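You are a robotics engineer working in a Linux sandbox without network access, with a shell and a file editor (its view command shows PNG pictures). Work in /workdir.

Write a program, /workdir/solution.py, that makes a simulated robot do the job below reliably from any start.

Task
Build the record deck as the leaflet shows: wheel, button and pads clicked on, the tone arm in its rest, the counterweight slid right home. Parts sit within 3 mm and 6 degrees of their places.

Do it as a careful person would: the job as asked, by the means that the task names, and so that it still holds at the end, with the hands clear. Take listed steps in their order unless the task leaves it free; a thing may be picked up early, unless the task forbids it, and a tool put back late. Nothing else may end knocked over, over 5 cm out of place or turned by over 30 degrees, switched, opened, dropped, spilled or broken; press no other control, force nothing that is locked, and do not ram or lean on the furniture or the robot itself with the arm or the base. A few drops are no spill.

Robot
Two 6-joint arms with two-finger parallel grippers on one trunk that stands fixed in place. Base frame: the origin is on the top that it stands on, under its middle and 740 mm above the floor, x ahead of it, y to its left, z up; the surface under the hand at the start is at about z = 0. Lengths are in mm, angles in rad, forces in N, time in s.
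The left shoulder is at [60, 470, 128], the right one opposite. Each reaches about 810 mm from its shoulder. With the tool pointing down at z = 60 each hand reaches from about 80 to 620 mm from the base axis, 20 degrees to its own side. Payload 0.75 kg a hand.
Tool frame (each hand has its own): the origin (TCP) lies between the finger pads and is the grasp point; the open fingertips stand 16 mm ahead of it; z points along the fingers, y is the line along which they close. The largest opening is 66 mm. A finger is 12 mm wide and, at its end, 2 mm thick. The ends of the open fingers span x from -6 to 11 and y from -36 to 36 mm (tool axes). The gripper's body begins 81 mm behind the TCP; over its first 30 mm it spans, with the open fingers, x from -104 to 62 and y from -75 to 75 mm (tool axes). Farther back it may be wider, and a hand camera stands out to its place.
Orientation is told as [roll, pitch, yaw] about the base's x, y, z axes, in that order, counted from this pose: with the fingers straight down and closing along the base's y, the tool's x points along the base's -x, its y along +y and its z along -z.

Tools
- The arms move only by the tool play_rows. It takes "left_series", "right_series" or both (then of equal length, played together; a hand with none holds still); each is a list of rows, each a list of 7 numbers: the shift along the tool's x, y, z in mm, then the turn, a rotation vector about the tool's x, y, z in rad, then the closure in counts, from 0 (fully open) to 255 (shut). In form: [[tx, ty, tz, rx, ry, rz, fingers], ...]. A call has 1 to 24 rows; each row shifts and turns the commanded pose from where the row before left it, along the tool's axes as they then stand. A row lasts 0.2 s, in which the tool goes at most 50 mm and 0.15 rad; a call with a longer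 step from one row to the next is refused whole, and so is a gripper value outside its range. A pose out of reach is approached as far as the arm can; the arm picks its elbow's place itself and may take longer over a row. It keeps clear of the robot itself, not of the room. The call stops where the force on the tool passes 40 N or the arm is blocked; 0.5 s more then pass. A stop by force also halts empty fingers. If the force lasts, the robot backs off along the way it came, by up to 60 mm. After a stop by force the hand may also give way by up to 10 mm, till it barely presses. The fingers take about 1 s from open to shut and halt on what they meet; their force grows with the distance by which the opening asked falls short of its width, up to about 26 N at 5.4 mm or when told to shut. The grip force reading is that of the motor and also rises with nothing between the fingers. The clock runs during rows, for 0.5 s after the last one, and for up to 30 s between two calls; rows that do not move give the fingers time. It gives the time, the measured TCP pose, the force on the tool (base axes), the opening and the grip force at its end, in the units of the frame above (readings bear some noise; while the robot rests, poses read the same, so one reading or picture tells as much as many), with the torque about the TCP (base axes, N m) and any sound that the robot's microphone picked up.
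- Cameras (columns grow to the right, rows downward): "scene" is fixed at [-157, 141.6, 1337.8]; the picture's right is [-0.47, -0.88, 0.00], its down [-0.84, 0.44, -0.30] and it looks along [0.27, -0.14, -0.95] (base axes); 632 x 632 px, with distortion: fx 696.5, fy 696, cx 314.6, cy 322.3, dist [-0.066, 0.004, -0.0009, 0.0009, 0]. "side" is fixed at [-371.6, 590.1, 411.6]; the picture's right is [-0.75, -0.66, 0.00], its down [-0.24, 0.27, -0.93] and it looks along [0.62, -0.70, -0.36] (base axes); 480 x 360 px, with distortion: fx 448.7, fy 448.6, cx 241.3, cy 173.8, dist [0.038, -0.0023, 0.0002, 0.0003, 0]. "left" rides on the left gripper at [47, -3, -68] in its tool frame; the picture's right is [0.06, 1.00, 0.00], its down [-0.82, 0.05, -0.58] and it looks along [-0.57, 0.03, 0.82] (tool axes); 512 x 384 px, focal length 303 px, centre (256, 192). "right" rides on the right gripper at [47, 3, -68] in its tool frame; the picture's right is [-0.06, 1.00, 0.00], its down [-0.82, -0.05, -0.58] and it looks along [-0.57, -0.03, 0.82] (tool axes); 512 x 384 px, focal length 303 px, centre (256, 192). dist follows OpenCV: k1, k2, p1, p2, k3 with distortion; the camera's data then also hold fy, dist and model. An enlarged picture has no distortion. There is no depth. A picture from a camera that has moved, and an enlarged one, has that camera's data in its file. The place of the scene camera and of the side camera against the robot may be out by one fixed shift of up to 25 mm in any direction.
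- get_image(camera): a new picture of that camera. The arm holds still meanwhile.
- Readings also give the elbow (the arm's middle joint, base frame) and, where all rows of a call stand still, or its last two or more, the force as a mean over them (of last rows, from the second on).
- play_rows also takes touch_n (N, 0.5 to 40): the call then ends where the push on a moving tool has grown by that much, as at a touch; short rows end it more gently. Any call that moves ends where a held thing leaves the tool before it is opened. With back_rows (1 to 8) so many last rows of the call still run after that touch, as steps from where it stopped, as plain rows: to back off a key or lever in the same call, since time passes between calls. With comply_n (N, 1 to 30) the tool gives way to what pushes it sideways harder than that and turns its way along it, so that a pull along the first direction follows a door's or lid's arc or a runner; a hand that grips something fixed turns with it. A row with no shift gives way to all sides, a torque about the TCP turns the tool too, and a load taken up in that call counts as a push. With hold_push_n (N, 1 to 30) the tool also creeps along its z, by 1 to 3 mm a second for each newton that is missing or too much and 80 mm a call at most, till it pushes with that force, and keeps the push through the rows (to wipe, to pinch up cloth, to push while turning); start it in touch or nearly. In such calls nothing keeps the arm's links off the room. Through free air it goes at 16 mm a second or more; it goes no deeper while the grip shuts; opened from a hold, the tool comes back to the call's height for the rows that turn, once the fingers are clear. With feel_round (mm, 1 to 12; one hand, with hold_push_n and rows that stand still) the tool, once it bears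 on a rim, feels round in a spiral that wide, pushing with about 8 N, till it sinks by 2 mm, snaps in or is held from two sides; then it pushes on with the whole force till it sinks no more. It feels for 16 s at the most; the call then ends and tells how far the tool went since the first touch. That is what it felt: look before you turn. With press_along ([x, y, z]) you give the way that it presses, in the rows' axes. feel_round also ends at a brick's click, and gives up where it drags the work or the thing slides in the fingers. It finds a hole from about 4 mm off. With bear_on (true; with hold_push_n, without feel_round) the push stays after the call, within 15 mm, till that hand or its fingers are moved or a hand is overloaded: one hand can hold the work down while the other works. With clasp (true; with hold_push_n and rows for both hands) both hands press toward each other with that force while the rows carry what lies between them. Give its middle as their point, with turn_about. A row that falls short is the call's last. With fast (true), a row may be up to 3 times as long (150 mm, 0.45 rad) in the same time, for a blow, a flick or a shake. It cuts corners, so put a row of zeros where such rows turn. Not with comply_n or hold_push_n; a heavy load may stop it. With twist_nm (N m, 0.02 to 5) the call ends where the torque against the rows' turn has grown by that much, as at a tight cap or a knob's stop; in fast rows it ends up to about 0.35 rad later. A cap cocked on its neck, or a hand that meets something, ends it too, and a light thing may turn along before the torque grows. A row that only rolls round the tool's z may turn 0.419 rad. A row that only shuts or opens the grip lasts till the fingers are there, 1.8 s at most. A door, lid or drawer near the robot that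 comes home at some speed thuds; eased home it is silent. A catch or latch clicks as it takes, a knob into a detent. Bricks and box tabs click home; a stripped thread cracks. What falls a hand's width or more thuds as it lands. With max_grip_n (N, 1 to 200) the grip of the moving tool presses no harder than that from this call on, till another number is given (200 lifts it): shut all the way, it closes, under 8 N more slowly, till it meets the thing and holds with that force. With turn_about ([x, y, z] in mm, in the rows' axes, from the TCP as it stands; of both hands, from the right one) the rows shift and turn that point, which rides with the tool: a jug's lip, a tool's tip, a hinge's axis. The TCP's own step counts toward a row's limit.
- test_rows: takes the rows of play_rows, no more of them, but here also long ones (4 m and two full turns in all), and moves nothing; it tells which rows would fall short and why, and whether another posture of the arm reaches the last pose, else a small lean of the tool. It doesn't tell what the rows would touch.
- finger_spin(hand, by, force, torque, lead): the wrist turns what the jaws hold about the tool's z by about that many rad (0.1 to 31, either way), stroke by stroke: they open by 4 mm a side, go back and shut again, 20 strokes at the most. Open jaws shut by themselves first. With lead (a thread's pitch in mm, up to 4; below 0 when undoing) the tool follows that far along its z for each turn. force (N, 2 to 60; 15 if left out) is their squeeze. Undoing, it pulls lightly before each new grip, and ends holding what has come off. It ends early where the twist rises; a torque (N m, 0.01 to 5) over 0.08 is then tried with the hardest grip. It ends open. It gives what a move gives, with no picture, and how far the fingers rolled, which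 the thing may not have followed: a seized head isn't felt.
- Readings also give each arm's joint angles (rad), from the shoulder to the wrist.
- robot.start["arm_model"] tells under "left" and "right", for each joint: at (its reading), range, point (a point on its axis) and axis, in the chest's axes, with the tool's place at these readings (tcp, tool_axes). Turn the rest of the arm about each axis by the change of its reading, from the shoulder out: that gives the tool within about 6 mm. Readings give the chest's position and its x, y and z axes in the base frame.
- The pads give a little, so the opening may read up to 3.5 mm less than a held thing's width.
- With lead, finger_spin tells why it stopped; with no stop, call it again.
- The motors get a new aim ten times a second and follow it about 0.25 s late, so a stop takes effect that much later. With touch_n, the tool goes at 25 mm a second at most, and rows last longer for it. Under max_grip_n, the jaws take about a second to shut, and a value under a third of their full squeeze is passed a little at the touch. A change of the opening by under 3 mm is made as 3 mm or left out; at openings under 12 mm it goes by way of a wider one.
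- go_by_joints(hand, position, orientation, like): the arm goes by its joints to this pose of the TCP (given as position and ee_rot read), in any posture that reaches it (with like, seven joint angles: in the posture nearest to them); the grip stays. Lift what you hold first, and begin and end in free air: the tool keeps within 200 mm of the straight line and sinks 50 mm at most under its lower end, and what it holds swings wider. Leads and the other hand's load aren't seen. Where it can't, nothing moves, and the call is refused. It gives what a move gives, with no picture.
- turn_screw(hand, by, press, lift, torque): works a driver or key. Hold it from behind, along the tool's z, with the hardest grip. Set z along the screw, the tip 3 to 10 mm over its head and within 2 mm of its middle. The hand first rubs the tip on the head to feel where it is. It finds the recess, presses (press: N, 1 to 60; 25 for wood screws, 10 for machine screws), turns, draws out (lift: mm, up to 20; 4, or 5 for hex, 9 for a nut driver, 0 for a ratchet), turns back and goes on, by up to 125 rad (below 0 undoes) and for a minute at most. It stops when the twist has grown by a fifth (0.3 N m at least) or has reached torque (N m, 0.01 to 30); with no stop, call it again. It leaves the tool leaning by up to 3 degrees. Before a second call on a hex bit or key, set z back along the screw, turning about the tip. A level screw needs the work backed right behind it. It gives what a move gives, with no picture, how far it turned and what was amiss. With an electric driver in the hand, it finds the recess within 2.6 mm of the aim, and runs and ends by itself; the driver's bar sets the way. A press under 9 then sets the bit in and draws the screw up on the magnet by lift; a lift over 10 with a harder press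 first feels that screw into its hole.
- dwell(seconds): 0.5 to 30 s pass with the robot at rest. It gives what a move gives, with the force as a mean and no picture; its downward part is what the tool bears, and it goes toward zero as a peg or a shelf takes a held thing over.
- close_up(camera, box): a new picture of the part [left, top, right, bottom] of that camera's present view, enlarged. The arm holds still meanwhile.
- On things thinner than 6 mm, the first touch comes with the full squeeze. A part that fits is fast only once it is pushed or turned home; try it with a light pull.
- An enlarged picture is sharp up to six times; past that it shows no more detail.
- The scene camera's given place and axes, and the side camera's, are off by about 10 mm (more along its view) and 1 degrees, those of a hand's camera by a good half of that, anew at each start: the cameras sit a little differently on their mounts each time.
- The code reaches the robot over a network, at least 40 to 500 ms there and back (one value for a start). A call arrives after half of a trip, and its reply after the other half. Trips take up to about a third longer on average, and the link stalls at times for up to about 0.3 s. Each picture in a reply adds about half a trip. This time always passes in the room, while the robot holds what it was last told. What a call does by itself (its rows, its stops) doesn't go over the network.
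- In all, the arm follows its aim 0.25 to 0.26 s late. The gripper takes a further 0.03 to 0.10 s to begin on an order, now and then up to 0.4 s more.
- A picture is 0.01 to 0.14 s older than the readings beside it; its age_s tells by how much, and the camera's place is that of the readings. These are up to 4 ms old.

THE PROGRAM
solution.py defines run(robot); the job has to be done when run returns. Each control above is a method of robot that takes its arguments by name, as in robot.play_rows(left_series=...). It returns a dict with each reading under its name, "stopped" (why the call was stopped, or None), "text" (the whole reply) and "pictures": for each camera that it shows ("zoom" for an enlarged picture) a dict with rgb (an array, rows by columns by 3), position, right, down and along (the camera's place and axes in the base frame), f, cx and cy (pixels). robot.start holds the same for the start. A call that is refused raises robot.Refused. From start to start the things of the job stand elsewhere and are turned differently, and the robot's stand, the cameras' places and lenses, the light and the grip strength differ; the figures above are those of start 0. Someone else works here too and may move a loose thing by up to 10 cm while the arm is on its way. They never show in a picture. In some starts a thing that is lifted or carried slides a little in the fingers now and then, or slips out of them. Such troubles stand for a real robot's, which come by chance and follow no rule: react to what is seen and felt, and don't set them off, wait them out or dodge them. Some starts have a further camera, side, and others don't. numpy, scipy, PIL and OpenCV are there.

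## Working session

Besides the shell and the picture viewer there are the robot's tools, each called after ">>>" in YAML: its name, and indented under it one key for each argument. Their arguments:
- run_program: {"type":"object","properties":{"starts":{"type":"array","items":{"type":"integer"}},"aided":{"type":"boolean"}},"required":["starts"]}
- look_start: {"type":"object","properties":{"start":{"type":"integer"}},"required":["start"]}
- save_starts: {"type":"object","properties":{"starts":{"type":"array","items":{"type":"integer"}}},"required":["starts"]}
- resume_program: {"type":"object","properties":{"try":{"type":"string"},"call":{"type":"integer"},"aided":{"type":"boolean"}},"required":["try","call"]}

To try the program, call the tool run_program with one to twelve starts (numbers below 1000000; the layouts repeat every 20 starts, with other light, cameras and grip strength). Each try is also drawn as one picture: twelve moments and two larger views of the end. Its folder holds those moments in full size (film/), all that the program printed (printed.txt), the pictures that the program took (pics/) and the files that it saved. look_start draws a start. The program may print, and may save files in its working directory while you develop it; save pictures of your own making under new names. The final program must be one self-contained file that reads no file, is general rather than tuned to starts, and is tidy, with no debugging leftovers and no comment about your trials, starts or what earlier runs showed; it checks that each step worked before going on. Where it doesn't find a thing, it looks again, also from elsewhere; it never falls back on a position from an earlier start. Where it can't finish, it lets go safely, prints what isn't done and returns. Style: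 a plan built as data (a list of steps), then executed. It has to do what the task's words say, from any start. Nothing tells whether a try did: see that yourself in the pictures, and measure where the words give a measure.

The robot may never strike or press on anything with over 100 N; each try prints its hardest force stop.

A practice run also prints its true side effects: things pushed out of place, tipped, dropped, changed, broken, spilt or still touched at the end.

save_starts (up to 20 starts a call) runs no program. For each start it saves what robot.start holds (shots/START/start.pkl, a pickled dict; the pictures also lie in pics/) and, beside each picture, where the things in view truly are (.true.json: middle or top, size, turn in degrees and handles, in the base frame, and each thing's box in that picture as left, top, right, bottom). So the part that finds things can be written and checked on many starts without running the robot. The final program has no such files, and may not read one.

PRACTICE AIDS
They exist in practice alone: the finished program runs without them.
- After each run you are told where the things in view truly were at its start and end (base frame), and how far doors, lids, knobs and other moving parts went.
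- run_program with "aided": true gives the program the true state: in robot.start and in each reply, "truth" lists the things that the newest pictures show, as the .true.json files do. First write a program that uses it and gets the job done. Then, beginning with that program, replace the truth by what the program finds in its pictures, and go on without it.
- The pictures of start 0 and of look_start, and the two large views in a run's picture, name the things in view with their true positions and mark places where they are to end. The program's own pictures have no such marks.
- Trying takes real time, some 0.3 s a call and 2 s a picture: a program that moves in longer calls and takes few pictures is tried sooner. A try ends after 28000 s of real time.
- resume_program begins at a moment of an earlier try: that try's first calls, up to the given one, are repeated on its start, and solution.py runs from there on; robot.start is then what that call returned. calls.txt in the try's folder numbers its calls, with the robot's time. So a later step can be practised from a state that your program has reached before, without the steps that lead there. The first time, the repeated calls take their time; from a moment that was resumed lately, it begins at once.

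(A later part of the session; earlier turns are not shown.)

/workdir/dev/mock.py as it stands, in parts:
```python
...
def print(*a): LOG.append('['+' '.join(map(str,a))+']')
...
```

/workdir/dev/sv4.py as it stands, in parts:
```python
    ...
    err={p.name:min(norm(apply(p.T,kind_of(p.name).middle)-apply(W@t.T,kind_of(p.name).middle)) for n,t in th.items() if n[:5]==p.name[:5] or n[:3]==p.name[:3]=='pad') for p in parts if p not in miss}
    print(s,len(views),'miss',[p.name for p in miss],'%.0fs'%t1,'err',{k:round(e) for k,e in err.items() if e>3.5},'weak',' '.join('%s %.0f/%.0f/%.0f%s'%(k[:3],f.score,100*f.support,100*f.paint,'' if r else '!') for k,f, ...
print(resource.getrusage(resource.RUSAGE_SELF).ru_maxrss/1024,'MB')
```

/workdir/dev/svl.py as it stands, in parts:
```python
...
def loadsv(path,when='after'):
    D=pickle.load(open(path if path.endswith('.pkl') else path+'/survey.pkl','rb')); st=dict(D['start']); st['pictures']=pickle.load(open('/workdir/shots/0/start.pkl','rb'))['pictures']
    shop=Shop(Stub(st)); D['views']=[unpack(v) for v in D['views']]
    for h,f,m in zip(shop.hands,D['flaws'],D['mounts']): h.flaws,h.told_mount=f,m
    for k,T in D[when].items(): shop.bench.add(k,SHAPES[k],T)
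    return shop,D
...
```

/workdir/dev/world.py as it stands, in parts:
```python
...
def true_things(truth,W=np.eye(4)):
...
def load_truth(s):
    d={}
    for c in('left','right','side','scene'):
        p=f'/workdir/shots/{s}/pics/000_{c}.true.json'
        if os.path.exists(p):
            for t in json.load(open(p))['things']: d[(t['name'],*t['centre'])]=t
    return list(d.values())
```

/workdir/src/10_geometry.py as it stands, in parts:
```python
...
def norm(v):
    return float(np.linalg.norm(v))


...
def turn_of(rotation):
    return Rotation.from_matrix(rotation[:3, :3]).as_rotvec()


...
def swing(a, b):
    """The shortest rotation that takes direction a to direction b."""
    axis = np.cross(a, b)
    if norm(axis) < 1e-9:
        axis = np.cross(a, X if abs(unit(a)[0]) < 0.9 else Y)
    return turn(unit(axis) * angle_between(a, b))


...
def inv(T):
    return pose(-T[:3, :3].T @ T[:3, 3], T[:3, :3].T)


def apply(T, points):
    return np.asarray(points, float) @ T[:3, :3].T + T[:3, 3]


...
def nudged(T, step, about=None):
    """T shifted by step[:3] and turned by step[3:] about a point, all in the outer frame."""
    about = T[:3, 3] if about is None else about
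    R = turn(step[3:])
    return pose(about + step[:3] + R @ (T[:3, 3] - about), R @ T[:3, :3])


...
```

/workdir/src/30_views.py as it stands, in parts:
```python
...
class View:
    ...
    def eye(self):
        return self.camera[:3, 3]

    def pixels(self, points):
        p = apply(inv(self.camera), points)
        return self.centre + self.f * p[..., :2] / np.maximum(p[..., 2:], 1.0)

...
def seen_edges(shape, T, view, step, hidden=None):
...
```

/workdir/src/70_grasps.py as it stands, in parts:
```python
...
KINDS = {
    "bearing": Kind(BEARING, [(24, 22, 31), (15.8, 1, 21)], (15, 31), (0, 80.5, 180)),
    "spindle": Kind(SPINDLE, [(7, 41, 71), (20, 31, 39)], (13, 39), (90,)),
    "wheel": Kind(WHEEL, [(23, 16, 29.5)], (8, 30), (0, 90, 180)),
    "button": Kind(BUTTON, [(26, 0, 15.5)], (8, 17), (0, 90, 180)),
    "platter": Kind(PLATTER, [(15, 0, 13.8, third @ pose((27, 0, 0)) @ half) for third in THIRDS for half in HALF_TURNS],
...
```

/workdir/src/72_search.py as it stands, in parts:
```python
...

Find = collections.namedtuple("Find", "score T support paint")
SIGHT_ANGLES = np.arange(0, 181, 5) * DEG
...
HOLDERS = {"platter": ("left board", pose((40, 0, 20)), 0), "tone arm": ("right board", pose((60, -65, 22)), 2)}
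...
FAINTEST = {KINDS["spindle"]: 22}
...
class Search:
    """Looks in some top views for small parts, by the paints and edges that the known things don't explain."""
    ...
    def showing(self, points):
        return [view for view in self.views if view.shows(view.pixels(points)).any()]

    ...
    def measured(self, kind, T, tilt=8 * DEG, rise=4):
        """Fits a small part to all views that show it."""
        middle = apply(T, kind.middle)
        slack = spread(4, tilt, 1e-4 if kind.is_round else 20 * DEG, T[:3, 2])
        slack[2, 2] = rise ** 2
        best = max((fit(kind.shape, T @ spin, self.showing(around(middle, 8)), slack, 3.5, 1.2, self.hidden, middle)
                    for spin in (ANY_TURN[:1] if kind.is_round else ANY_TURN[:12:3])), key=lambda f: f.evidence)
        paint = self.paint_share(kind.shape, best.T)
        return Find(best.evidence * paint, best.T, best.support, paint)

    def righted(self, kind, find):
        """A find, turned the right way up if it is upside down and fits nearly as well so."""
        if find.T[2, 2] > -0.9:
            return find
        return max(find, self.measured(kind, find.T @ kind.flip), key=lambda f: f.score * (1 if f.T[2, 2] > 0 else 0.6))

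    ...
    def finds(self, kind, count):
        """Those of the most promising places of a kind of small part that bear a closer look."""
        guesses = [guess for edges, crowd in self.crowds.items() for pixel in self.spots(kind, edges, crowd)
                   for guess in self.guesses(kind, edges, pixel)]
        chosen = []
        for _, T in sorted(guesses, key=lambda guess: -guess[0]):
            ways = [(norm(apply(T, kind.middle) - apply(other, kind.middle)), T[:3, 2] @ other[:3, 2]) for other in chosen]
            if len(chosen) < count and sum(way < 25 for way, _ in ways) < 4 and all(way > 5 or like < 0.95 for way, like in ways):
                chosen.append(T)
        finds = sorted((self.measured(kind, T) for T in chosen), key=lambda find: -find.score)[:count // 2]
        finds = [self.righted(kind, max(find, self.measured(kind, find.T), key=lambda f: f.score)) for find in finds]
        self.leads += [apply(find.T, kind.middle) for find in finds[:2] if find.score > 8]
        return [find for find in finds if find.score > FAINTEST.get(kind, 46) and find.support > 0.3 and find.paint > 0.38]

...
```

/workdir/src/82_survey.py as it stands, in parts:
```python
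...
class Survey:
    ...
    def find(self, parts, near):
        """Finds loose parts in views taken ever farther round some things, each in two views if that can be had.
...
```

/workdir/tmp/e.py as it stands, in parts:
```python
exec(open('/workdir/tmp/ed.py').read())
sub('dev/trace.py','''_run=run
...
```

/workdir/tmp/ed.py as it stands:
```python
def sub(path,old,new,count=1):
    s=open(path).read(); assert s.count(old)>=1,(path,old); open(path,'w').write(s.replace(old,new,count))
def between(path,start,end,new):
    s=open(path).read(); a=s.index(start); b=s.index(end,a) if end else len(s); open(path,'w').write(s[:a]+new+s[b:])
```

```bash
cd /workdir; cat > tmp/p12.py <<'E'
# p12.py start nviews kind x y [x y ..]: best finds of a kind near points, drawn in all views
__name__='x'; exec(open('/workdir/dev/svl.py').read())
shop,D=loadsv('tmp/sv%s.pkl'%sys.argv[1]); B=shop.bench; views=D['views'][:int(sys.argv[2])]; K=KINDS[sys.argv[3]]
known=[t for t in B.values() if t.name!='unseen' and not t.name.startswith(sys.argv[3])]
S=Search(known,views); L=[]; _m=S.measured; S.measured=lambda *a,**k:(L.append(_m(*a,**k)),L[-1])[1]; S.finds(K,12)
th=true_things(load_truth(int(sys.argv[1])%20)); W=B['plinth'].T@inv(th['plinth'].T); tr=[t for n,t in th.items() if n.startswith(sys.argv[3])][0]
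F=[_m(K,W@tr.T)]+[max((f for f in L if norm(apply(f.T,K.middle)[:2]-p)<25),key=lambda f:f.score) for p in np.array(sys.argv[4:],float).reshape(-1,2)]; rows=[]
for f in F:
    P=apply(f.T,K.middle); print(P.round(),f.T[:3,2].round(2),'%.0f/%.2f/%.2f'%(f.score,f.support,f.paint)); ims=[]
    for v in S.showing(P[None])[:6]:
        r=int(55*v.f/(v.eye[2]-P[2])); x,y=v.pixels(P).astype(int); im=cv2.resize(np.pad(v.rgb,((r,r),(r,r),(0,0)))[y:y+2*r,x:x+2*r,::-1],(220,220)).copy()
        for p in seen_edges(K.shape,f.T,v,2.5,S.hidden)[2]: cv2.circle(im,tuple(np.round((p-(x-r,y-r))*110/r).astype(int).tolist()),0,(255,0,255))
        ims.append(im)
    rows.append(np.hstack(ims+[ims[0]*0]*(6-len(ims))))
cv2.imwrite('tmp/o.png',np.vstack(rows))
E
python3 tmp/p12.py 68 12 rest 167 12 409 -226
```

```text
Traceback (most recent call last):
  File "/workdir/tmp/p12.py", line 7, in <module>
    F=[_m(K,W@tr.T)]+[max((f for f in L if norm(apply(f.T,K.middle)[:2]-p)<25),key=lambda f:f.score) for p in np.array(sys.argv[4:],float).reshape(-1,2)]; rows=[]
                      ~~~^^^^^^^^^^^^^^^^^^^^^^^^^^^^^^^^^^^^^^^^^^^^^^^^^^^^^^^^^^^^^^^^^^^^^^^^^^^
ValueError: max() iterable argument is empty
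```

View /workdir/tmp/o.png

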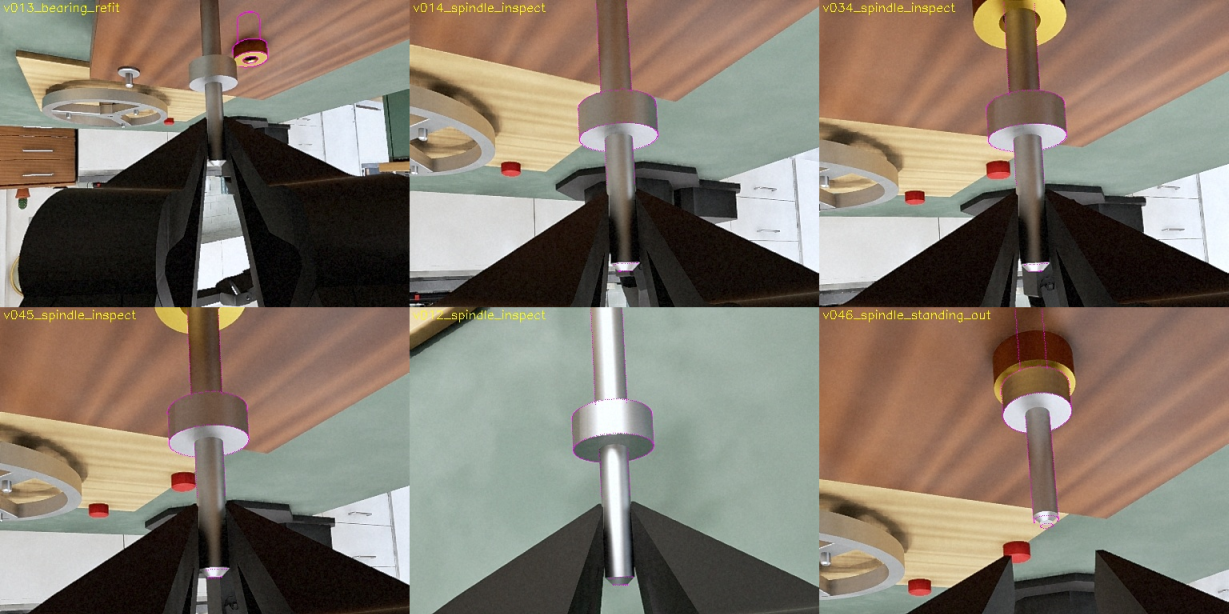

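```bash
cd /workdir; sed -i "s/^known=.*/known=[t for t in B.values() if t.name!='unseen' and (t.name in HOLDERS or not any(t.name==s.part for s in PLAN))]/" tmp/p12.py; python3 tmp/p12.py 68 12 rest 167 12 409 -226
```

```text
Traceback (most recent call last):
  File "/workdir/tmp/p12.py", line 7, in <module>
    F=[_m(K,W@tr.T)]+[max((f for f in L if norm(apply(f.T,K.middle)[:2]-p)<25),key=lambda f:f.score) for p in np.array(sys.argv[4:],float).reshape(-1,2)]; rows=[]
                      ~~~^^^^^^^^^^^^^^^^^^^^^^^^^^^^^^^^^^^^^^^^^^^^^^^^^^^^^^^^^^^^^^^^^^^^^^^^^^^
ValueError: max() iterable argument is empty
```

View /workdir/tmp/o.png

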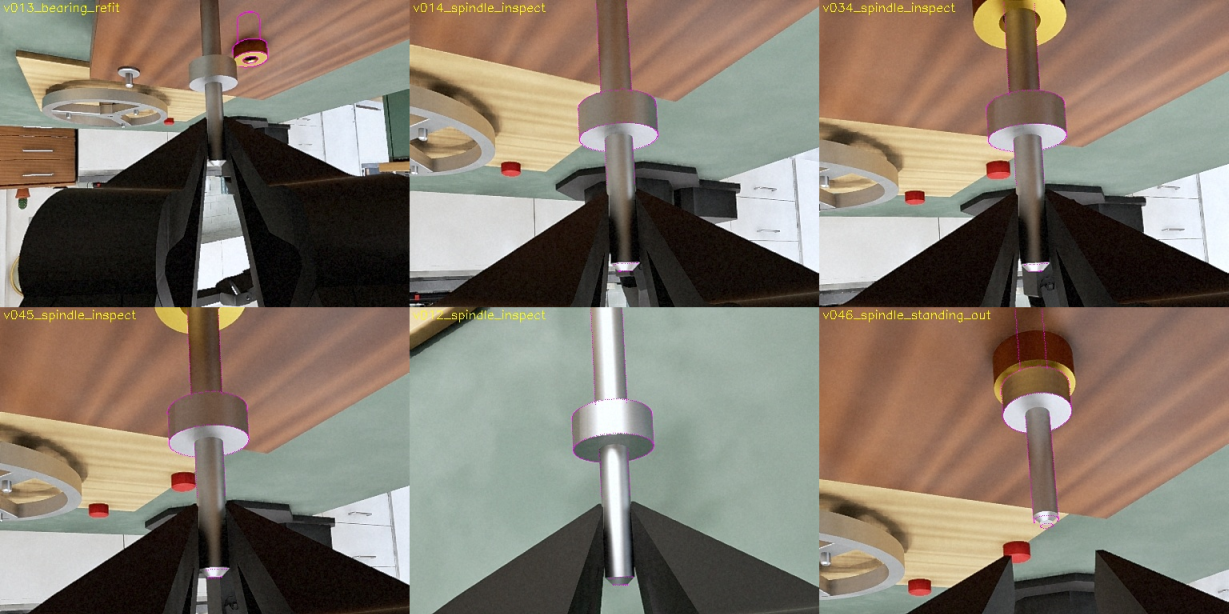

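```bash
cd /workdir; sed -i "s/^S=Search(known,views)/[v.cover(t.shape,t.T) for v in views for t in known if t.shape in(LEAFLET,POST,ARM_BASE)]; S=Search(known,views)/" tmp/p12.py; rm tmp/o.png; python3 tmp/p12.py 68 12 rest 167 12 409 -226
```

```text
[ 401. -230.   45.] [-0. -0.  1.] 216/0.61/0.73
[167.  12.   9.] [ 0.02 -1.   -0.01] 78/0.50/0.67
[ 407. -227.   46.] [-0.22 -0.1   0.97] 53/0.35/0.74
```

View /workdir/tmp/o.png

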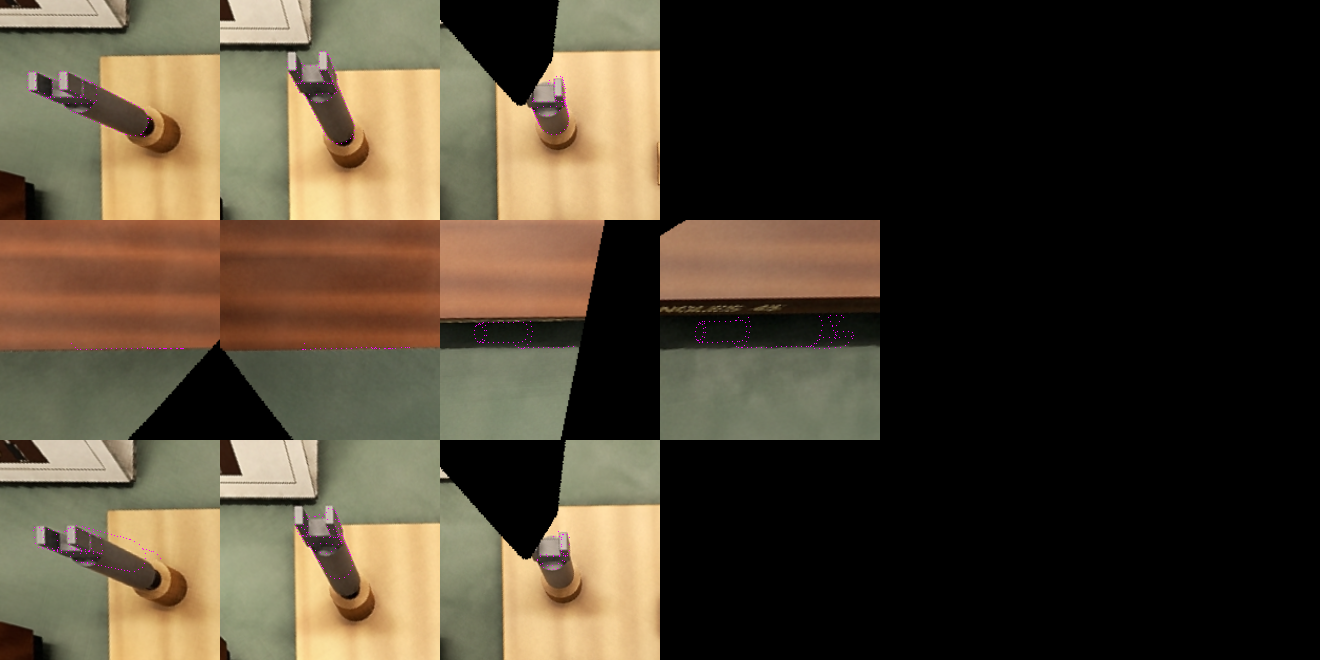

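```bash
cd /workdir; cat > tmp/e1.py <<'E'
exec(open('/workdir/tmp/ed.py').read())
S='src/72_search.py'
sub(S,'"score T support paint")','"score T support paint balance")')
sub(S,'''        return Find(best.evidence * paint, best.T, best.support, paint)
''','''        least, most = np.linalg.eigvalsh(best.information[:2, :2])
        return Find(best.evidence * paint, best.T, best.support, paint, least / (most + 1e-9))

    def bettered(self, kind, find):
        """The best of a find and of fits that begin from it, or from it stood upright about either end."""
        starts, axis = [find.T], find.T[:3, 2]
        for height in (0, 2 * kind.middle[2]) if 0.8 < abs(axis[2]) < 0.998 else ():
            starts.append(nudged(find.T, np.r_[0, 0, 0, turn_of(swing(axis, np.sign(axis[2]) * Z))], apply(find.T, height * Z)))
        return max([find, *(self.measured(kind, T) for T in starts)], key=lambda f: f.score)
''')
sub(S,'self.righted(kind, max(find, self.measured(kind, find.T), key=lambda f: f.score))','self.righted(kind, self.bettered(kind, find) if find.score > 0 else find)')
sub('dev/sv4.py','''for k,f,r in TR if f.score<80))''','''for k,f,r in TR if f.score<70),'BAL',' '.join('%s %.2f'%(k[:3],f.balance) for k,f,r in TR if f.balance<.35),end=' ')
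    S=Search(known+[p for p in parts if p not in miss],views); _m=S.measured; out=[]
    for k,K in KINDS.items():
        if k in HOLDERS: continue
        L=[]; S.measured=lambda *a,**kw:(L.append(_m(*a,**kw)),L[-1])[1]; S.finds(K,12); L=[f for f in L if f.paint>.33 and f.support>.28 and f.score>.5*FAINTEST.get(K,46)]
        if L: f=max(L,key=lambda f:f.score); out.append('%s %.0f/%.0f/%.0f b%.2f%s'%(k[:3],f.score,100*f.support,100*f.paint,f.balance,apply(f.T,K.middle).round().astype(int)))
    print('FALSE',*out,flush=True)''')
E
python3 tmp/e1.py; (timeout 3000 python3 dev/sv4.py 12 68 87 65 41 44 45 48 51 59 63 64 72 78 82 > tmp/a.txt & timeout 3000 python3 dev/sv4.py 12 85 86 89 90 92 102 105 106 107 109 110 112 43 55 > tmp/b.txt; wait); cat tmp/a.txt tmp/b.txt
```

```text
Still running in the background as job /tmp/bash_jobs.1000/25dd7f8d4509 (pid 11280).
```

```bash
cd /workdir; for i in $(seq 55); do [ -f /tmp/bash_jobs.1000/25dd7f8d4509/rc ] && break; sleep 10; done; cat tmp/a.txt tmp/b.txt
```

```text
68 12 miss [] 54s err {'spindle': 5} weak  BAL  FALSE res 78/50/67 b0.09[167  12   9]
87 12 miss ['bearing'] 57s err {} weak pad 52/62/95 BAL whe 0.28 FALSE bea 46/46/50 b0.84[ 212 -190   25] res 36/52/57 b0.14[216 -40   2]
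65 12 miss ['bearing'] 65s err {} weak  BAL  FALSE res 28/33/64 b0.16[210  59   4]
41 10 miss [] 47s err {} weak  BAL  FALSE res 57/42/72 b0.20[213  14   0]
44 9 miss [] 42s err {} weak spi 61/46/64 but 59/41/92 BAL  FALSE spi 11/38/63 b0.80[327 100  70]
45 11 miss [] 48s err {} weak wei 66/60/57 BAL  FALSE res 51/42/68 b0.16[212  44   3]
48 12 miss [] 64s err {} weak  BAL wei 0.26 FALSE spi 14/38/50 b0.41[ 204 -104   63]
51 10 miss [] 45s err {} weak  BAL wei 0.32 FALSE spi 14/37/36 b0.36[ 436 -284    6] res 35/39/60 b0.13[165 -39  37]
59 12 miss [] 52s err {} weak spi 30/33/64 BAL  FALSE res 33/49/92 b0.18[-46  15  33]
63 9 miss [] 41s err {} weak  BAL  FALSE
64 10 miss [] 43s err {'spindle': 4} weak  BAL  FALSE res 41/38/49 b0.10[161 -93  44]
72 12 miss ['bearing'] 59s err {} weak  BAL wei 0.33 FALSE bea 29/33/64 b0.92[ 193 -192   24] spi 23/31/57 b0.40[438 186   8] res 41/38/67 b0.14[166 -42  11] wei 69/56/75 b0.17[ 191 -196   16]
78 12 miss [] 48s err {} weak pad 62/70/94 BAL  FALSE whe 28/36/51 b0.08[158  52  10]
82 12 miss ['pillar'] 56s err {} weak  BAL  FALSE spi 44/68/92 b0.81[ 480 -248   34] res 29/35/49 b0.17[213  46   7]
586.59765625 MB
85 12 miss [] 57s err {} weak  BAL  FALSE res 40/46/56 b0.14[195  82  81]
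86 12 miss [] 50s err {} weak  BAL  FALSE res 51/43/69 b0.14[215 -55   2]
89 10 miss [] 49s err {} weak  BAL wei 0.25 FALSE spi 13/30/56 b0.51[466 337   9]
90 9 miss [] 51s err {} weak wei 57/41/79 BAL res 0.33 wei 0.29 FALSE spi 18/38/40 b0.51[473 375   6]
92 9 miss [] 40s err {} weak  BAL  FALSE spi 17/41/72 b0.26[203 -97  67]
102 10 miss [] 42s err {'rest': 284} weak res 59/44/70 bea 56/72/63 BAL res 0.12 FALSE whe 24/45/89 b0.14[226 107  15] res 134/56/62 b0.40[ 443 -188   45]
105 12 miss [] 56s err {} weak  BAL  FALSE
106 12 miss [] 52s err {} weak  BAL wei 0.33 FALSE res 35/39/67 b0.10[213  58   4]
107 12 miss [] 48s err {} weak wei 48/64/83 BAL wei 0.23 FALSE whe 28/48/90 b0.07[222 119  15] res 34/52/45 b0.15[205 106  54]
109 12 miss [] 51s err {} weak  BAL  FALSE bea 39/70/100 b0.41[ 355 -280   10]
110 9 miss [] 38s err {} weak  BAL wei 0.32 FALSE bea 25/43/42 b0.99[ 330 -293   11]
112 9 miss [] 35s err {} weak  BAL  FALSE spi 28/35/49 b0.46[ 440 -383    6]
43 9 miss [] 42s err {} weak  BAL  FALSE wei 25/71/100 b0.23[ 299 -259   18]
55 9 miss [] 41s err {} weak  BAL  FALSE bea 29/36/49 b0.87[ 354 -266   12] spi 16/44/89 b0.50[198 -89  71] whe 46/40/95 b0.08[183  52  10] res 50/42/69 b0.08[176   4   5]
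548.86328125 MB
```

```bash
cd /workdir; cat /tmp/bash_jobs.1000/25dd7f8d4509/stdout | tail -60; cat /tmp/bash_jobs.1000/25dd7f8d4509/stderr | tail; wc -l src/*; cat build.sh; cat dev/cfg.json
```

```text
68 12 miss [] 54s err {'spindle': 5} weak  BAL  FALSE res 78/50/67 b0.09[167  12   9]
87 12 miss ['bearing'] 57s err {} weak pad 52/62/95 BAL whe 0.28 FALSE bea 46/46/50 b0.84[ 212 -190   25] res 36/52/57 b0.14[216 -40   2]
65 12 miss ['bearing'] 65s err {} weak  BAL  FALSE res 28/33/64 b0.16[210  59   4]
41 10 miss [] 47s err {} weak  BAL  FALSE res 57/42/72 b0.20[213  14   0]
44 9 miss [] 42s err {} weak spi 61/46/64 but 59/41/92 BAL  FALSE spi 11/38/63 b0.80[327 100  70]
45 11 miss [] 48s err {} weak wei 66/60/57 BAL  FALSE res 51/42/68 b0.16[212  44   3]
48 12 miss [] 64s err {} weak  BAL wei 0.26 FALSE spi 14/38/50 b0.41[ 204 -104   63]
51 10 miss [] 45s err {} weak  BAL wei 0.32 FALSE spi 14/37/36 b0.36[ 436 -284    6] res 35/39/60 b0.13[165 -39  37]
59 12 miss [] 52s err {} weak spi 30/33/64 BAL  FALSE res 33/49/92 b0.18[-46  15  33]
63 9 miss [] 41s err {} weak  BAL  FALSE
64 10 miss [] 43s err {'spindle': 4} weak  BAL  FALSE res 41/38/49 b0.10[161 -93  44]
72 12 miss ['bearing'] 59s err {} weak  BAL wei 0.33 FALSE bea 29/33/64 b0.92[ 193 -192   24] spi 23/31/57 b0.40[438 186   8] res 41/38/67 b0.14[166 -42  11] wei 69/56/75 b0.17[ 191 -196   16]
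78 12 miss [] 48s err {} weak pad 62/70/94 BAL  FALSE whe 28/36/51 b0.08[158  52  10]
82 12 miss ['pillar'] 56s err {} weak  BAL  FALSE spi 44/68/92 b0.81[ 480 -248   34] res 29/35/49 b0.17[213  46   7]
586.59765625 MB
85 12 miss [] 57s err {} weak  BAL  FALSE res 40/46/56 b0.14[195  82  81]
86 12 miss [] 50s err {} weak  BAL  FALSE res 51/43/69 b0.14[215 -55   2]
89 10 miss [] 49s err {} weak  BAL wei 0.25 FALSE spi 13/30/56 b0.51[466 337   9]
90 9 miss [] 51s err {} weak wei 57/41/79 BAL res 0.33 wei 0.29 FALSE spi 18/38/40 b0.51[473 375   6]
92 9 miss [] 40s err {} weak  BAL  FALSE spi 17/41/72 b0.26[203 -97  67]
102 10 miss [] 42s err {'rest': 284} weak res 59/44/70 bea 56/72/63 BAL res 0.12 FALSE whe 24/45/89 b0.14[226 107  15] res 134/56/62 b0.40[ 443 -188   45]
105 12 miss [] 56s err {} weak  BAL  FALSE
106 12 miss [] 52s err {} weak  BAL wei 0.33 FALSE res 35/39/67 b0.10[213  58   4]
107 12 miss [] 48s err {} weak wei 48/64/83 BAL wei 0.23 FALSE whe 28/48/90 b0.07[222 119  15] res 34/52/45 b0.15[205 106  54]
109 12 miss [] 51s err {} weak  BAL  FALSE bea 39/70/100 b0.41[ 355 -280   10]
110 9 miss [] 38s err {} weak  BAL wei 0.32 FALSE bea 25/43/42 b0.99[ 330 -293   11]
112 9 miss [] 35s err {} weak  BAL  FALSE spi 28/35/49 b0.46[ 440 -383    6]
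43 9 miss [] 42s err {} weak  BAL  FALSE wei 25/71/100 b0.23[ 299 -259   18]
55 9 miss [] 41s err {} weak  BAL  FALSE bea 29/36/49 b0.87[ 354 -266   12] spi 16/44/89 b0.50[198 -89  71] whe 46/40/95 b0.08[183  52  10] res 50/42/69 b0.08[176   4   5]
548.86328125 MB
    10 src/00_head.py
    78 src/10_geometry.py
   152 src/20_shapes.py
   246 src/30_views.py
    85 src/40_kinematics.py
   113 src/50_parts.py
   111 src/55_bench.py
   337 src/60_hand.py
    80 src/65_calibration.py
   205 src/70_grasps.py
   238 src/72_search.py
    23 src/75_plan.py
   100 src/80_shop.py
   150 src/82_survey.py
   429 src/85_work.py
    26 src/90_run.py
  2383 total
#!/bin/bash
# usage: build.sh [extra files...]  -> solution.py
cd /workdir
python3 - "$@" <<'PY'
import glob,sys
parts=[open(f).read().rstrip('\n') for f in sorted(glob.glob('src/*.py'))+sys.argv[1:]]
open('solution.py','w').write('\n\n\n'.join(parts)+'\n')
PY
python3 -m py_compile solution.py && wc -l solution.py
{"pkl":1,"attempts":6}
```

```bash
cd /workdir; cat src/72_search.py
```

```text
# ---------------------------------------------------------------- finding loose parts in views from above

Find = collections.namedtuple("Find", "score T support paint balance")
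SIGHT_ANGLES = np.arange(0, 181, 5) * DEG
# The broad parts: on which board and where each is held, and how high it is when it lies loose.
HOLDERS = {"platter": ("left board", pose((40, 0, 20)), 0), "tone arm": ("right board", pose((60, -65, 22)), 2)}
# The least score for a part that is harder to see than the others.
FAINTEST = {KINDS["spindle"]: 22}


def sweep(shape, near, views, reach, yaw, step, hidden=None, rise=0.1):
    """The best fit of a level thing to some top views, within a reach, a yaw and a rise of a pose."""
    pitch = 1.2 * step / np.linalg.norm(np.ptp(shape.corners[:, :2], axis=0) / 2)
    turns = [near @ pose(rotation=turn(Z * k * pitch)) for k in range(-int(yaw / pitch), int(yaw / pitch) + 1)]
    starts = [level_with(near, slide(shape, turns, view, reach, step, hidden), view) for view in views]
    slack = spread(3 * step, 1e-4, 2 * pitch, rise=rise)
    return max((fit(shape, T, views, slack, 3 * step, step, hidden) for T in [near, *starts]), key=lambda f: f.evidence)


def paints_in(view, things):
    """For each paint, how well (0 to 1) each pixel has it, unless it is a known thing's own.

    The neutral paints have to differ from the ground that they are seen against.
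    """
    r, g, b = cv2.split(np.log(view.blurred(0.8) + 6))
    warm, yellow, light = r - g, g - b, g - np.median(g[view.covered == 0])
    ground, strange = np.zeros_like(view.covered), np.zeros_like(g)
    for k, thing in enumerate(sorted(things, key=lambda thing: thing.corners[:, 2].max()), 1):
        ground[view.filled_by(thing.shape, thing.T)] = k
    for k in np.unique(ground[view.covered == 0]):
        here = (ground == k) & (view.covered == 0)
        strange[here] = np.hypot(*(tone[here] - np.median(tone[here]) for tone in (warm, yellow)))
    steel = ramp(strange, 0.07, 0.16) * ramp(warm + yellow, 0.6, 0.35)
    dull = ramp(warm + yellow, 1.3, 0.7)
    glare = ramp(np.exp(g), 215, 232) * ramp(strange, 0.07, 0.16) * ramp(warm, 0.09, 0.04)
    paints = np.array([ramp(warm, 0.8, 1.1) * ramp(warm - yellow, 0.3, 0.6),
                       np.maximum(ramp(yellow - warm, 0.35, 0.6) * ramp(yellow, 0.35, 0.5), 0.55 * glare),
                       dull * ramp(light, -0.4, -0.9),
                       np.maximum(steel * ramp(light, 0.5, 0.2), 0.6 * dull * ramp(light, -0.2, -0.6)),
                       steel * ramp(light, -0.1, 0.2),
                       steel * ramp(light, -1.2, -0.7)])
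    for thing in things:
        for paint in {min(solid.paint, BLACK) for solid in thing.shape.solids if solid.paint is not None}:
            paints[paint:paint + 1 if paint < BLACK else None, view.filled_by(thing.shape, thing.T, 2)] = 0
    return paints


@functools.lru_cache(None)
def stencils(kind):
    """A part seen from SIGHT_ANGLES off its axis: points about its middle, tangents, paints, the outline's length."""
    found = []
    for angle in SIGHT_ANGLES:
        eye = kind.middle + turn(Y * angle) @ (330 * Z)
        (edges, tangents), (faces, areas, paints) = kind.shape.outline(eye, 1.0), kind.shape.painted(eye, 2.0)
        on_edges = np.arange(56) * len(edges) // 56
        on_faces = np.searchsorted(np.cumsum(areas), (np.arange(32) + 0.5) / 32 * areas.sum())
        found.append((np.vstack([edges[on_edges], faces[on_faces]]) - kind.middle,
                      np.vstack([tangents[on_edges], np.tile(X, (32, 1))]), np.r_[[-1] * 56, paints[on_faces]], len(edges)))
    return [np.array(column) for column in zip(*found)]


@functools.lru_cache(None)
def attitudes(kind):
    """Directions that a part's axis may have, and by how much those in which it rests are favoured."""
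    pitch = 4.2 / np.linalg.norm(kind.shape.corners - kind.middle, axis=1).max()
    rests = [angle_between(rest[:3, 2], Z) for rest in kind.rests]
    tilts = [(tilt, 1.0) for tilt in {0.0, *rests}] + [(tilt, 0.85) for tilt in np.arange(pitch, math.pi - pitch / 2, pitch)]
    found = [(turn(Z * yaw) @ turn(Y * tilt) @ Z, favour) for tilt, favour in tilts
             for yaw in np.linspace(0, 2 * math.pi, 1 + int(2 * math.pi * math.sin(tilt) / pitch), endpoint=False)]
    return [np.array(column) for column in zip(*found)]


class Search:
    """Looks in some top views for small parts, by the paints and edges that the known things don't explain."""

    def __init__(self, things, views):
        self.things, self.views, self.leads = list(things), views, []
        self.hidden, self.relief = hidden_by(things), Relief(things)
        self.maps = {view: EdgeMap(view, 0.75 * view.eye[2] / view.f, paints_in(view, things)) for view in views}
        self.crowds = {edges: self.unexplained(edges) for edges in self.maps.values()}

    def unexplained(self, edges):
        """How densely edges on the table that belong to no known thing lie round each pixel."""
        strength = edges.strength.copy()
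        for thing in self.things:
            for pixel in seen_edges(thing.shape, thing.T, edges.view, 1.0)[2]:
                cv2.circle(strength, np.round((pixel + 0.5) * edges.factor - 0.5).astype(int), 2, 0, -1)
        strength *= cv2.resize(np.uint8(edges.view.filled_by(TABLE, np.eye(4))), strength.shape[::-1])
        return cv2.GaussianBlur(np.maximum(strength - 0.35, 0), (0, 0), 7)

    def spots(self, kind, edges, crowd):
        """The pixels round which a part's paints and unexplained edges crowd."""
        shown = edges.maps[edges.BINS:].astype(np.float32) / 255
        promise = crowd * np.min([cv2.GaussianBlur(np.maximum(shown[solid.paint] - edges.UNSEEN, 0), (0, 0), 5)
                                  for solid in kind.shape.solids if solid.paint is not None], axis=0)
        for _ in range(5):
            _, most, _, at = cv2.minMaxLoc(promise)
            if most < 0.001:
                return
            cv2.circle(promise, at, 16, 0, -1)
            yield (np.array(at) + 0.5) / edges.factor

    def guesses(self, kind, edges, pixel):
        """A few unlike poses, with their scores, in which a part matches what is seen near a pixel."""
        view, (axes, favours), (points, tangents, paints, lengths) = edges.view, attitudes(kind), stencils(kind)
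        spot = view.on_level(pixel, 15 + self.relief.under(view.on_level(pixel[None], 20), 0)[0])
        sight = unit(view.eye - spot)
        sideways = unit(np.cross(axes, sight))
        frames = np.stack([np.cross(sideways, axes), sideways, axes], axis=1)
        angle = np.round(np.arccos(axes @ sight) / SIGHT_ANGLES[1]).astype(int)
        scale, reach = view.f / (view.eye[2] - spot[2]), max(13, 0.3 * np.ptp(kind.shape.corners[:, 2]))
        supports, shifts = edges.match(spot + points[angle] @ frames, tangents[angle] @ frames, reach * scale, paints[angle])
        scores = favours * np.sqrt(lengths[angle]) * (supports - 0.25)
        for _ in range(3):
            k = scores.argmax()
            middle = spot + view.camera[:3, :2] @ shifts[k] / scale
            yield scores[k], self.dropped(kind, pose(middle, frames[k].T) @ pose(-kind.middle), view.eye)
            scores = np.where(axes @ axes[k] > 0.85, -np.inf, scores)

    def dropped(self, kind, T, eye):
        """Pose T, shifted along the line of sight till the part lies on what is under it."""
        sight = eye - apply(T, kind.middle)
        for _ in range(3):
            T = shifted(T, -sight / sight[2] * self.relief.gap(apply(T, kind.shape.corners), 0))
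        return T

    def showing(self, points):
        return [view for view in self.views if view.shows(view.pixels(points)).any()]

    def paint_share(self, shape, T):
        """How much of what the views would show of a part has its paint."""
        right = whole = 1e-6
        for view in self.showing(apply(T, shape.corners)):
            points, areas, paints = shape.painted(apply(inv(T), view.eye), 2.0)
            pixels = view.pixels(apply(T, points))
            seen = view.shows(pixels) & ~self.hidden(apply(T, points), view.eye)
            x, y = ((pixels[seen] + 0.5) * self.maps[view].factor).astype(int).T
            right += areas[seen] @ self.maps[view].maps[EdgeMap.BINS + paints[seen], y, x] / 255
            whole += areas[seen].sum()
        return right / whole

    def measured(self, kind, T, tilt=8 * DEG, rise=4):
        """Fits a small part to all views that show it."""
        middle = apply(T, kind.middle)
        slack = spread(4, tilt, 1e-4 if kind.is_round else 20 * DEG, T[:3, 2])
        slack[2, 2] = rise ** 2
        best = max((fit(kind.shape, T @ spin, self.showing(around(middle, 8)), slack, 3.5, 1.2, self.hidden, middle)
                    for spin in (ANY_TURN[:1] if kind.is_round else ANY_TURN[:12:3])), key=lambda f: f.evidence)
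        paint = self.paint_share(kind.shape, best.T)
        least, most = np.linalg.eigvalsh(best.information[:2, :2])
        return Find(best.evidence * paint, best.T, best.support, paint, least / (most + 1e-9))

    def bettered(self, kind, find):
        """The best of a find and of fits that begin from it, or from it stood upright about either end."""
        starts, axis = [find.T], find.T[:3, 2]
        for height in (0, 2 * kind.middle[2]) if 0.8 < abs(axis[2]) < 0.998 else ():
            starts.append(nudged(find.T, np.r_[0, 0, 0, turn_of(swing(axis, np.sign(axis[2]) * Z))], apply(find.T, height * Z)))
        return max([find, *(self.measured(kind, T) for T in starts)], key=lambda f: f.score)

    def righted(self, kind, find):
        """A find, turned the right way up if it is upside down and fits nearly as well so."""
        if find.T[2, 2] > -0.9:
            return find
        return max(find, self.measured(kind, find.T @ kind.flip), key=lambda f: f.score * (1 if f.T[2, 2] > 0 else 0.6))

    def at_rest(self, kind, find):
        """The part's pose, on its floor and upright if the views allow that."""
        middle, axis = apply(find.T, kind.middle), find.T[:3, 2]
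        upright = abs(axis[2]) > math.cos(9 * DEG)
        T = nudged(find.T, np.r_[0, 0, 0, turn_of(swing(axis, np.sign(axis[2]) * Z)) * upright], middle)
        eye = np.mean([view.eye for view in self.showing(around(middle, 8))] or [middle + Z], axis=0)
        rested = self.measured(kind, self.dropped(kind, T, eye), (0.2 if upright else 4) * DEG, 0.6)
        T = rested.T if rested.score > 0.8 * find.score else find.T
        return T if T[0, 0] > 0 else T @ HALF_TURNS[1]

    def finds(self, kind, count):
        """Those of the most promising places of a kind of small part that bear a closer look."""
        guesses = [guess for edges, crowd in self.crowds.items() for pixel in self.spots(kind, edges, crowd)
                   for guess in self.guesses(kind, edges, pixel)]
        chosen = []
        for _, T in sorted(guesses, key=lambda guess: -guess[0]):
            ways = [(norm(apply(T, kind.middle) - apply(other, kind.middle)), T[:3, 2] @ other[:3, 2]) for other in chosen]
            if len(chosen) < count and sum(way < 25 for way, _ in ways) < 4 and all(way > 5 or like < 0.95 for way, like in ways):
                chosen.append(T)
        finds = sorted((self.measured(kind, T) for T in chosen), key=lambda find: -find.score)[:count // 2]
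        finds = [self.righted(kind, self.bettered(kind, find) if find.score > 0 else find) for find in finds]
        self.leads += [apply(find.T, kind.middle) for find in finds[:2] if find.score > 8]
        return [find for find in finds if find.score > FAINTEST.get(kind, 46) and find.support > 0.3 and find.paint > 0.38]

    def place_small(self, parts):
        """Gives those of some small parts that are found. A kind whose best place another takes has to wait."""
        kinds = collections.Counter(kind_of(part.name) for part in parts)
        offers = [(find, kind) for kind, number in kinds.items() for find in self.finds(kind, 8 + 4 * number)]
        known = [thing for thing in self.things if any(thing.name == step.part for step in PLAN)]
        placed, waiting = [], set()
        for find, kind in sorted(offers, key=lambda offer: -offer[0].score):
            skins = [solid.skin(4) for solid in kind.shape.solids]
            core = apply(find.T, np.vstack([points - 2 * normals for points, normals in skins]))
            rivals = [part for part in known + placed if part.shape.depth(apply(inv(part.T), core)).max() > 1]
            part = next((part for part in parts if kind_of(part.name) is kind and part not in placed), None)
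            if any(rival in placed and kind_of(rival.name) is not kind for rival in rivals):
                waiting.add(kind)
            elif part and not rivals and kind not in waiting:
                part.T = self.at_rest(kind, find)
                placed.append(part)
        return placed


def place_broad(part, known, views):
    """Tells whether the platter or the tone arm is found where it was, or lying on a board or the table near by."""
    hidden, low = hidden_by(known), HOLDERS[part.name][2]
    views = [view for view in views if view.shows(view.pixels(around(part.corners, 30))).any()]
    best = sweep(part.shape, part.T, views, 15, 8 * DEG, 2, hidden)
    for z in (part.T[2, 3], 8 + low, low) if best.support < 0.4 else ():
        near = pose((*part.T[:2, 3], z), turn(Z * heading(part.T)))
        rough = sweep(part.shape, near, views, 130, 60 * DEG, 4, hidden).T
        best = max(best, sweep(part.shape, rough, views, 6, 3 * DEG, 2, hidden), key=lambda f: f.evidence)
    is_found = best.support > 0.35 and best.evidence > 60
    part.T = best.T if is_found else part.T
    return is_found


def place_parts(parts, known, views):
    """Looks for some parts in top views, among the known things; gives those that aren't found, and where they may be."""
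    missing, known = list(parts), list(known)
    for view, thing in itertools.product(views, known):
        if thing.shape in (LEAFLET, POST, ARM_BASE):
            view.cover(thing.shape, thing.T)
    placed = [part for part in missing if part.name in HOLDERS and place_broad(part, known, views)]
    while True:
        known, missing = known + placed, [part for part in missing if part not in placed]
        small = [part for part in missing if part.name not in HOLDERS]
        if not small:
            return missing, []
        search = Search(known, views)
        placed = search.place_small(small)
        if not placed:
            return missing, search.leads
```

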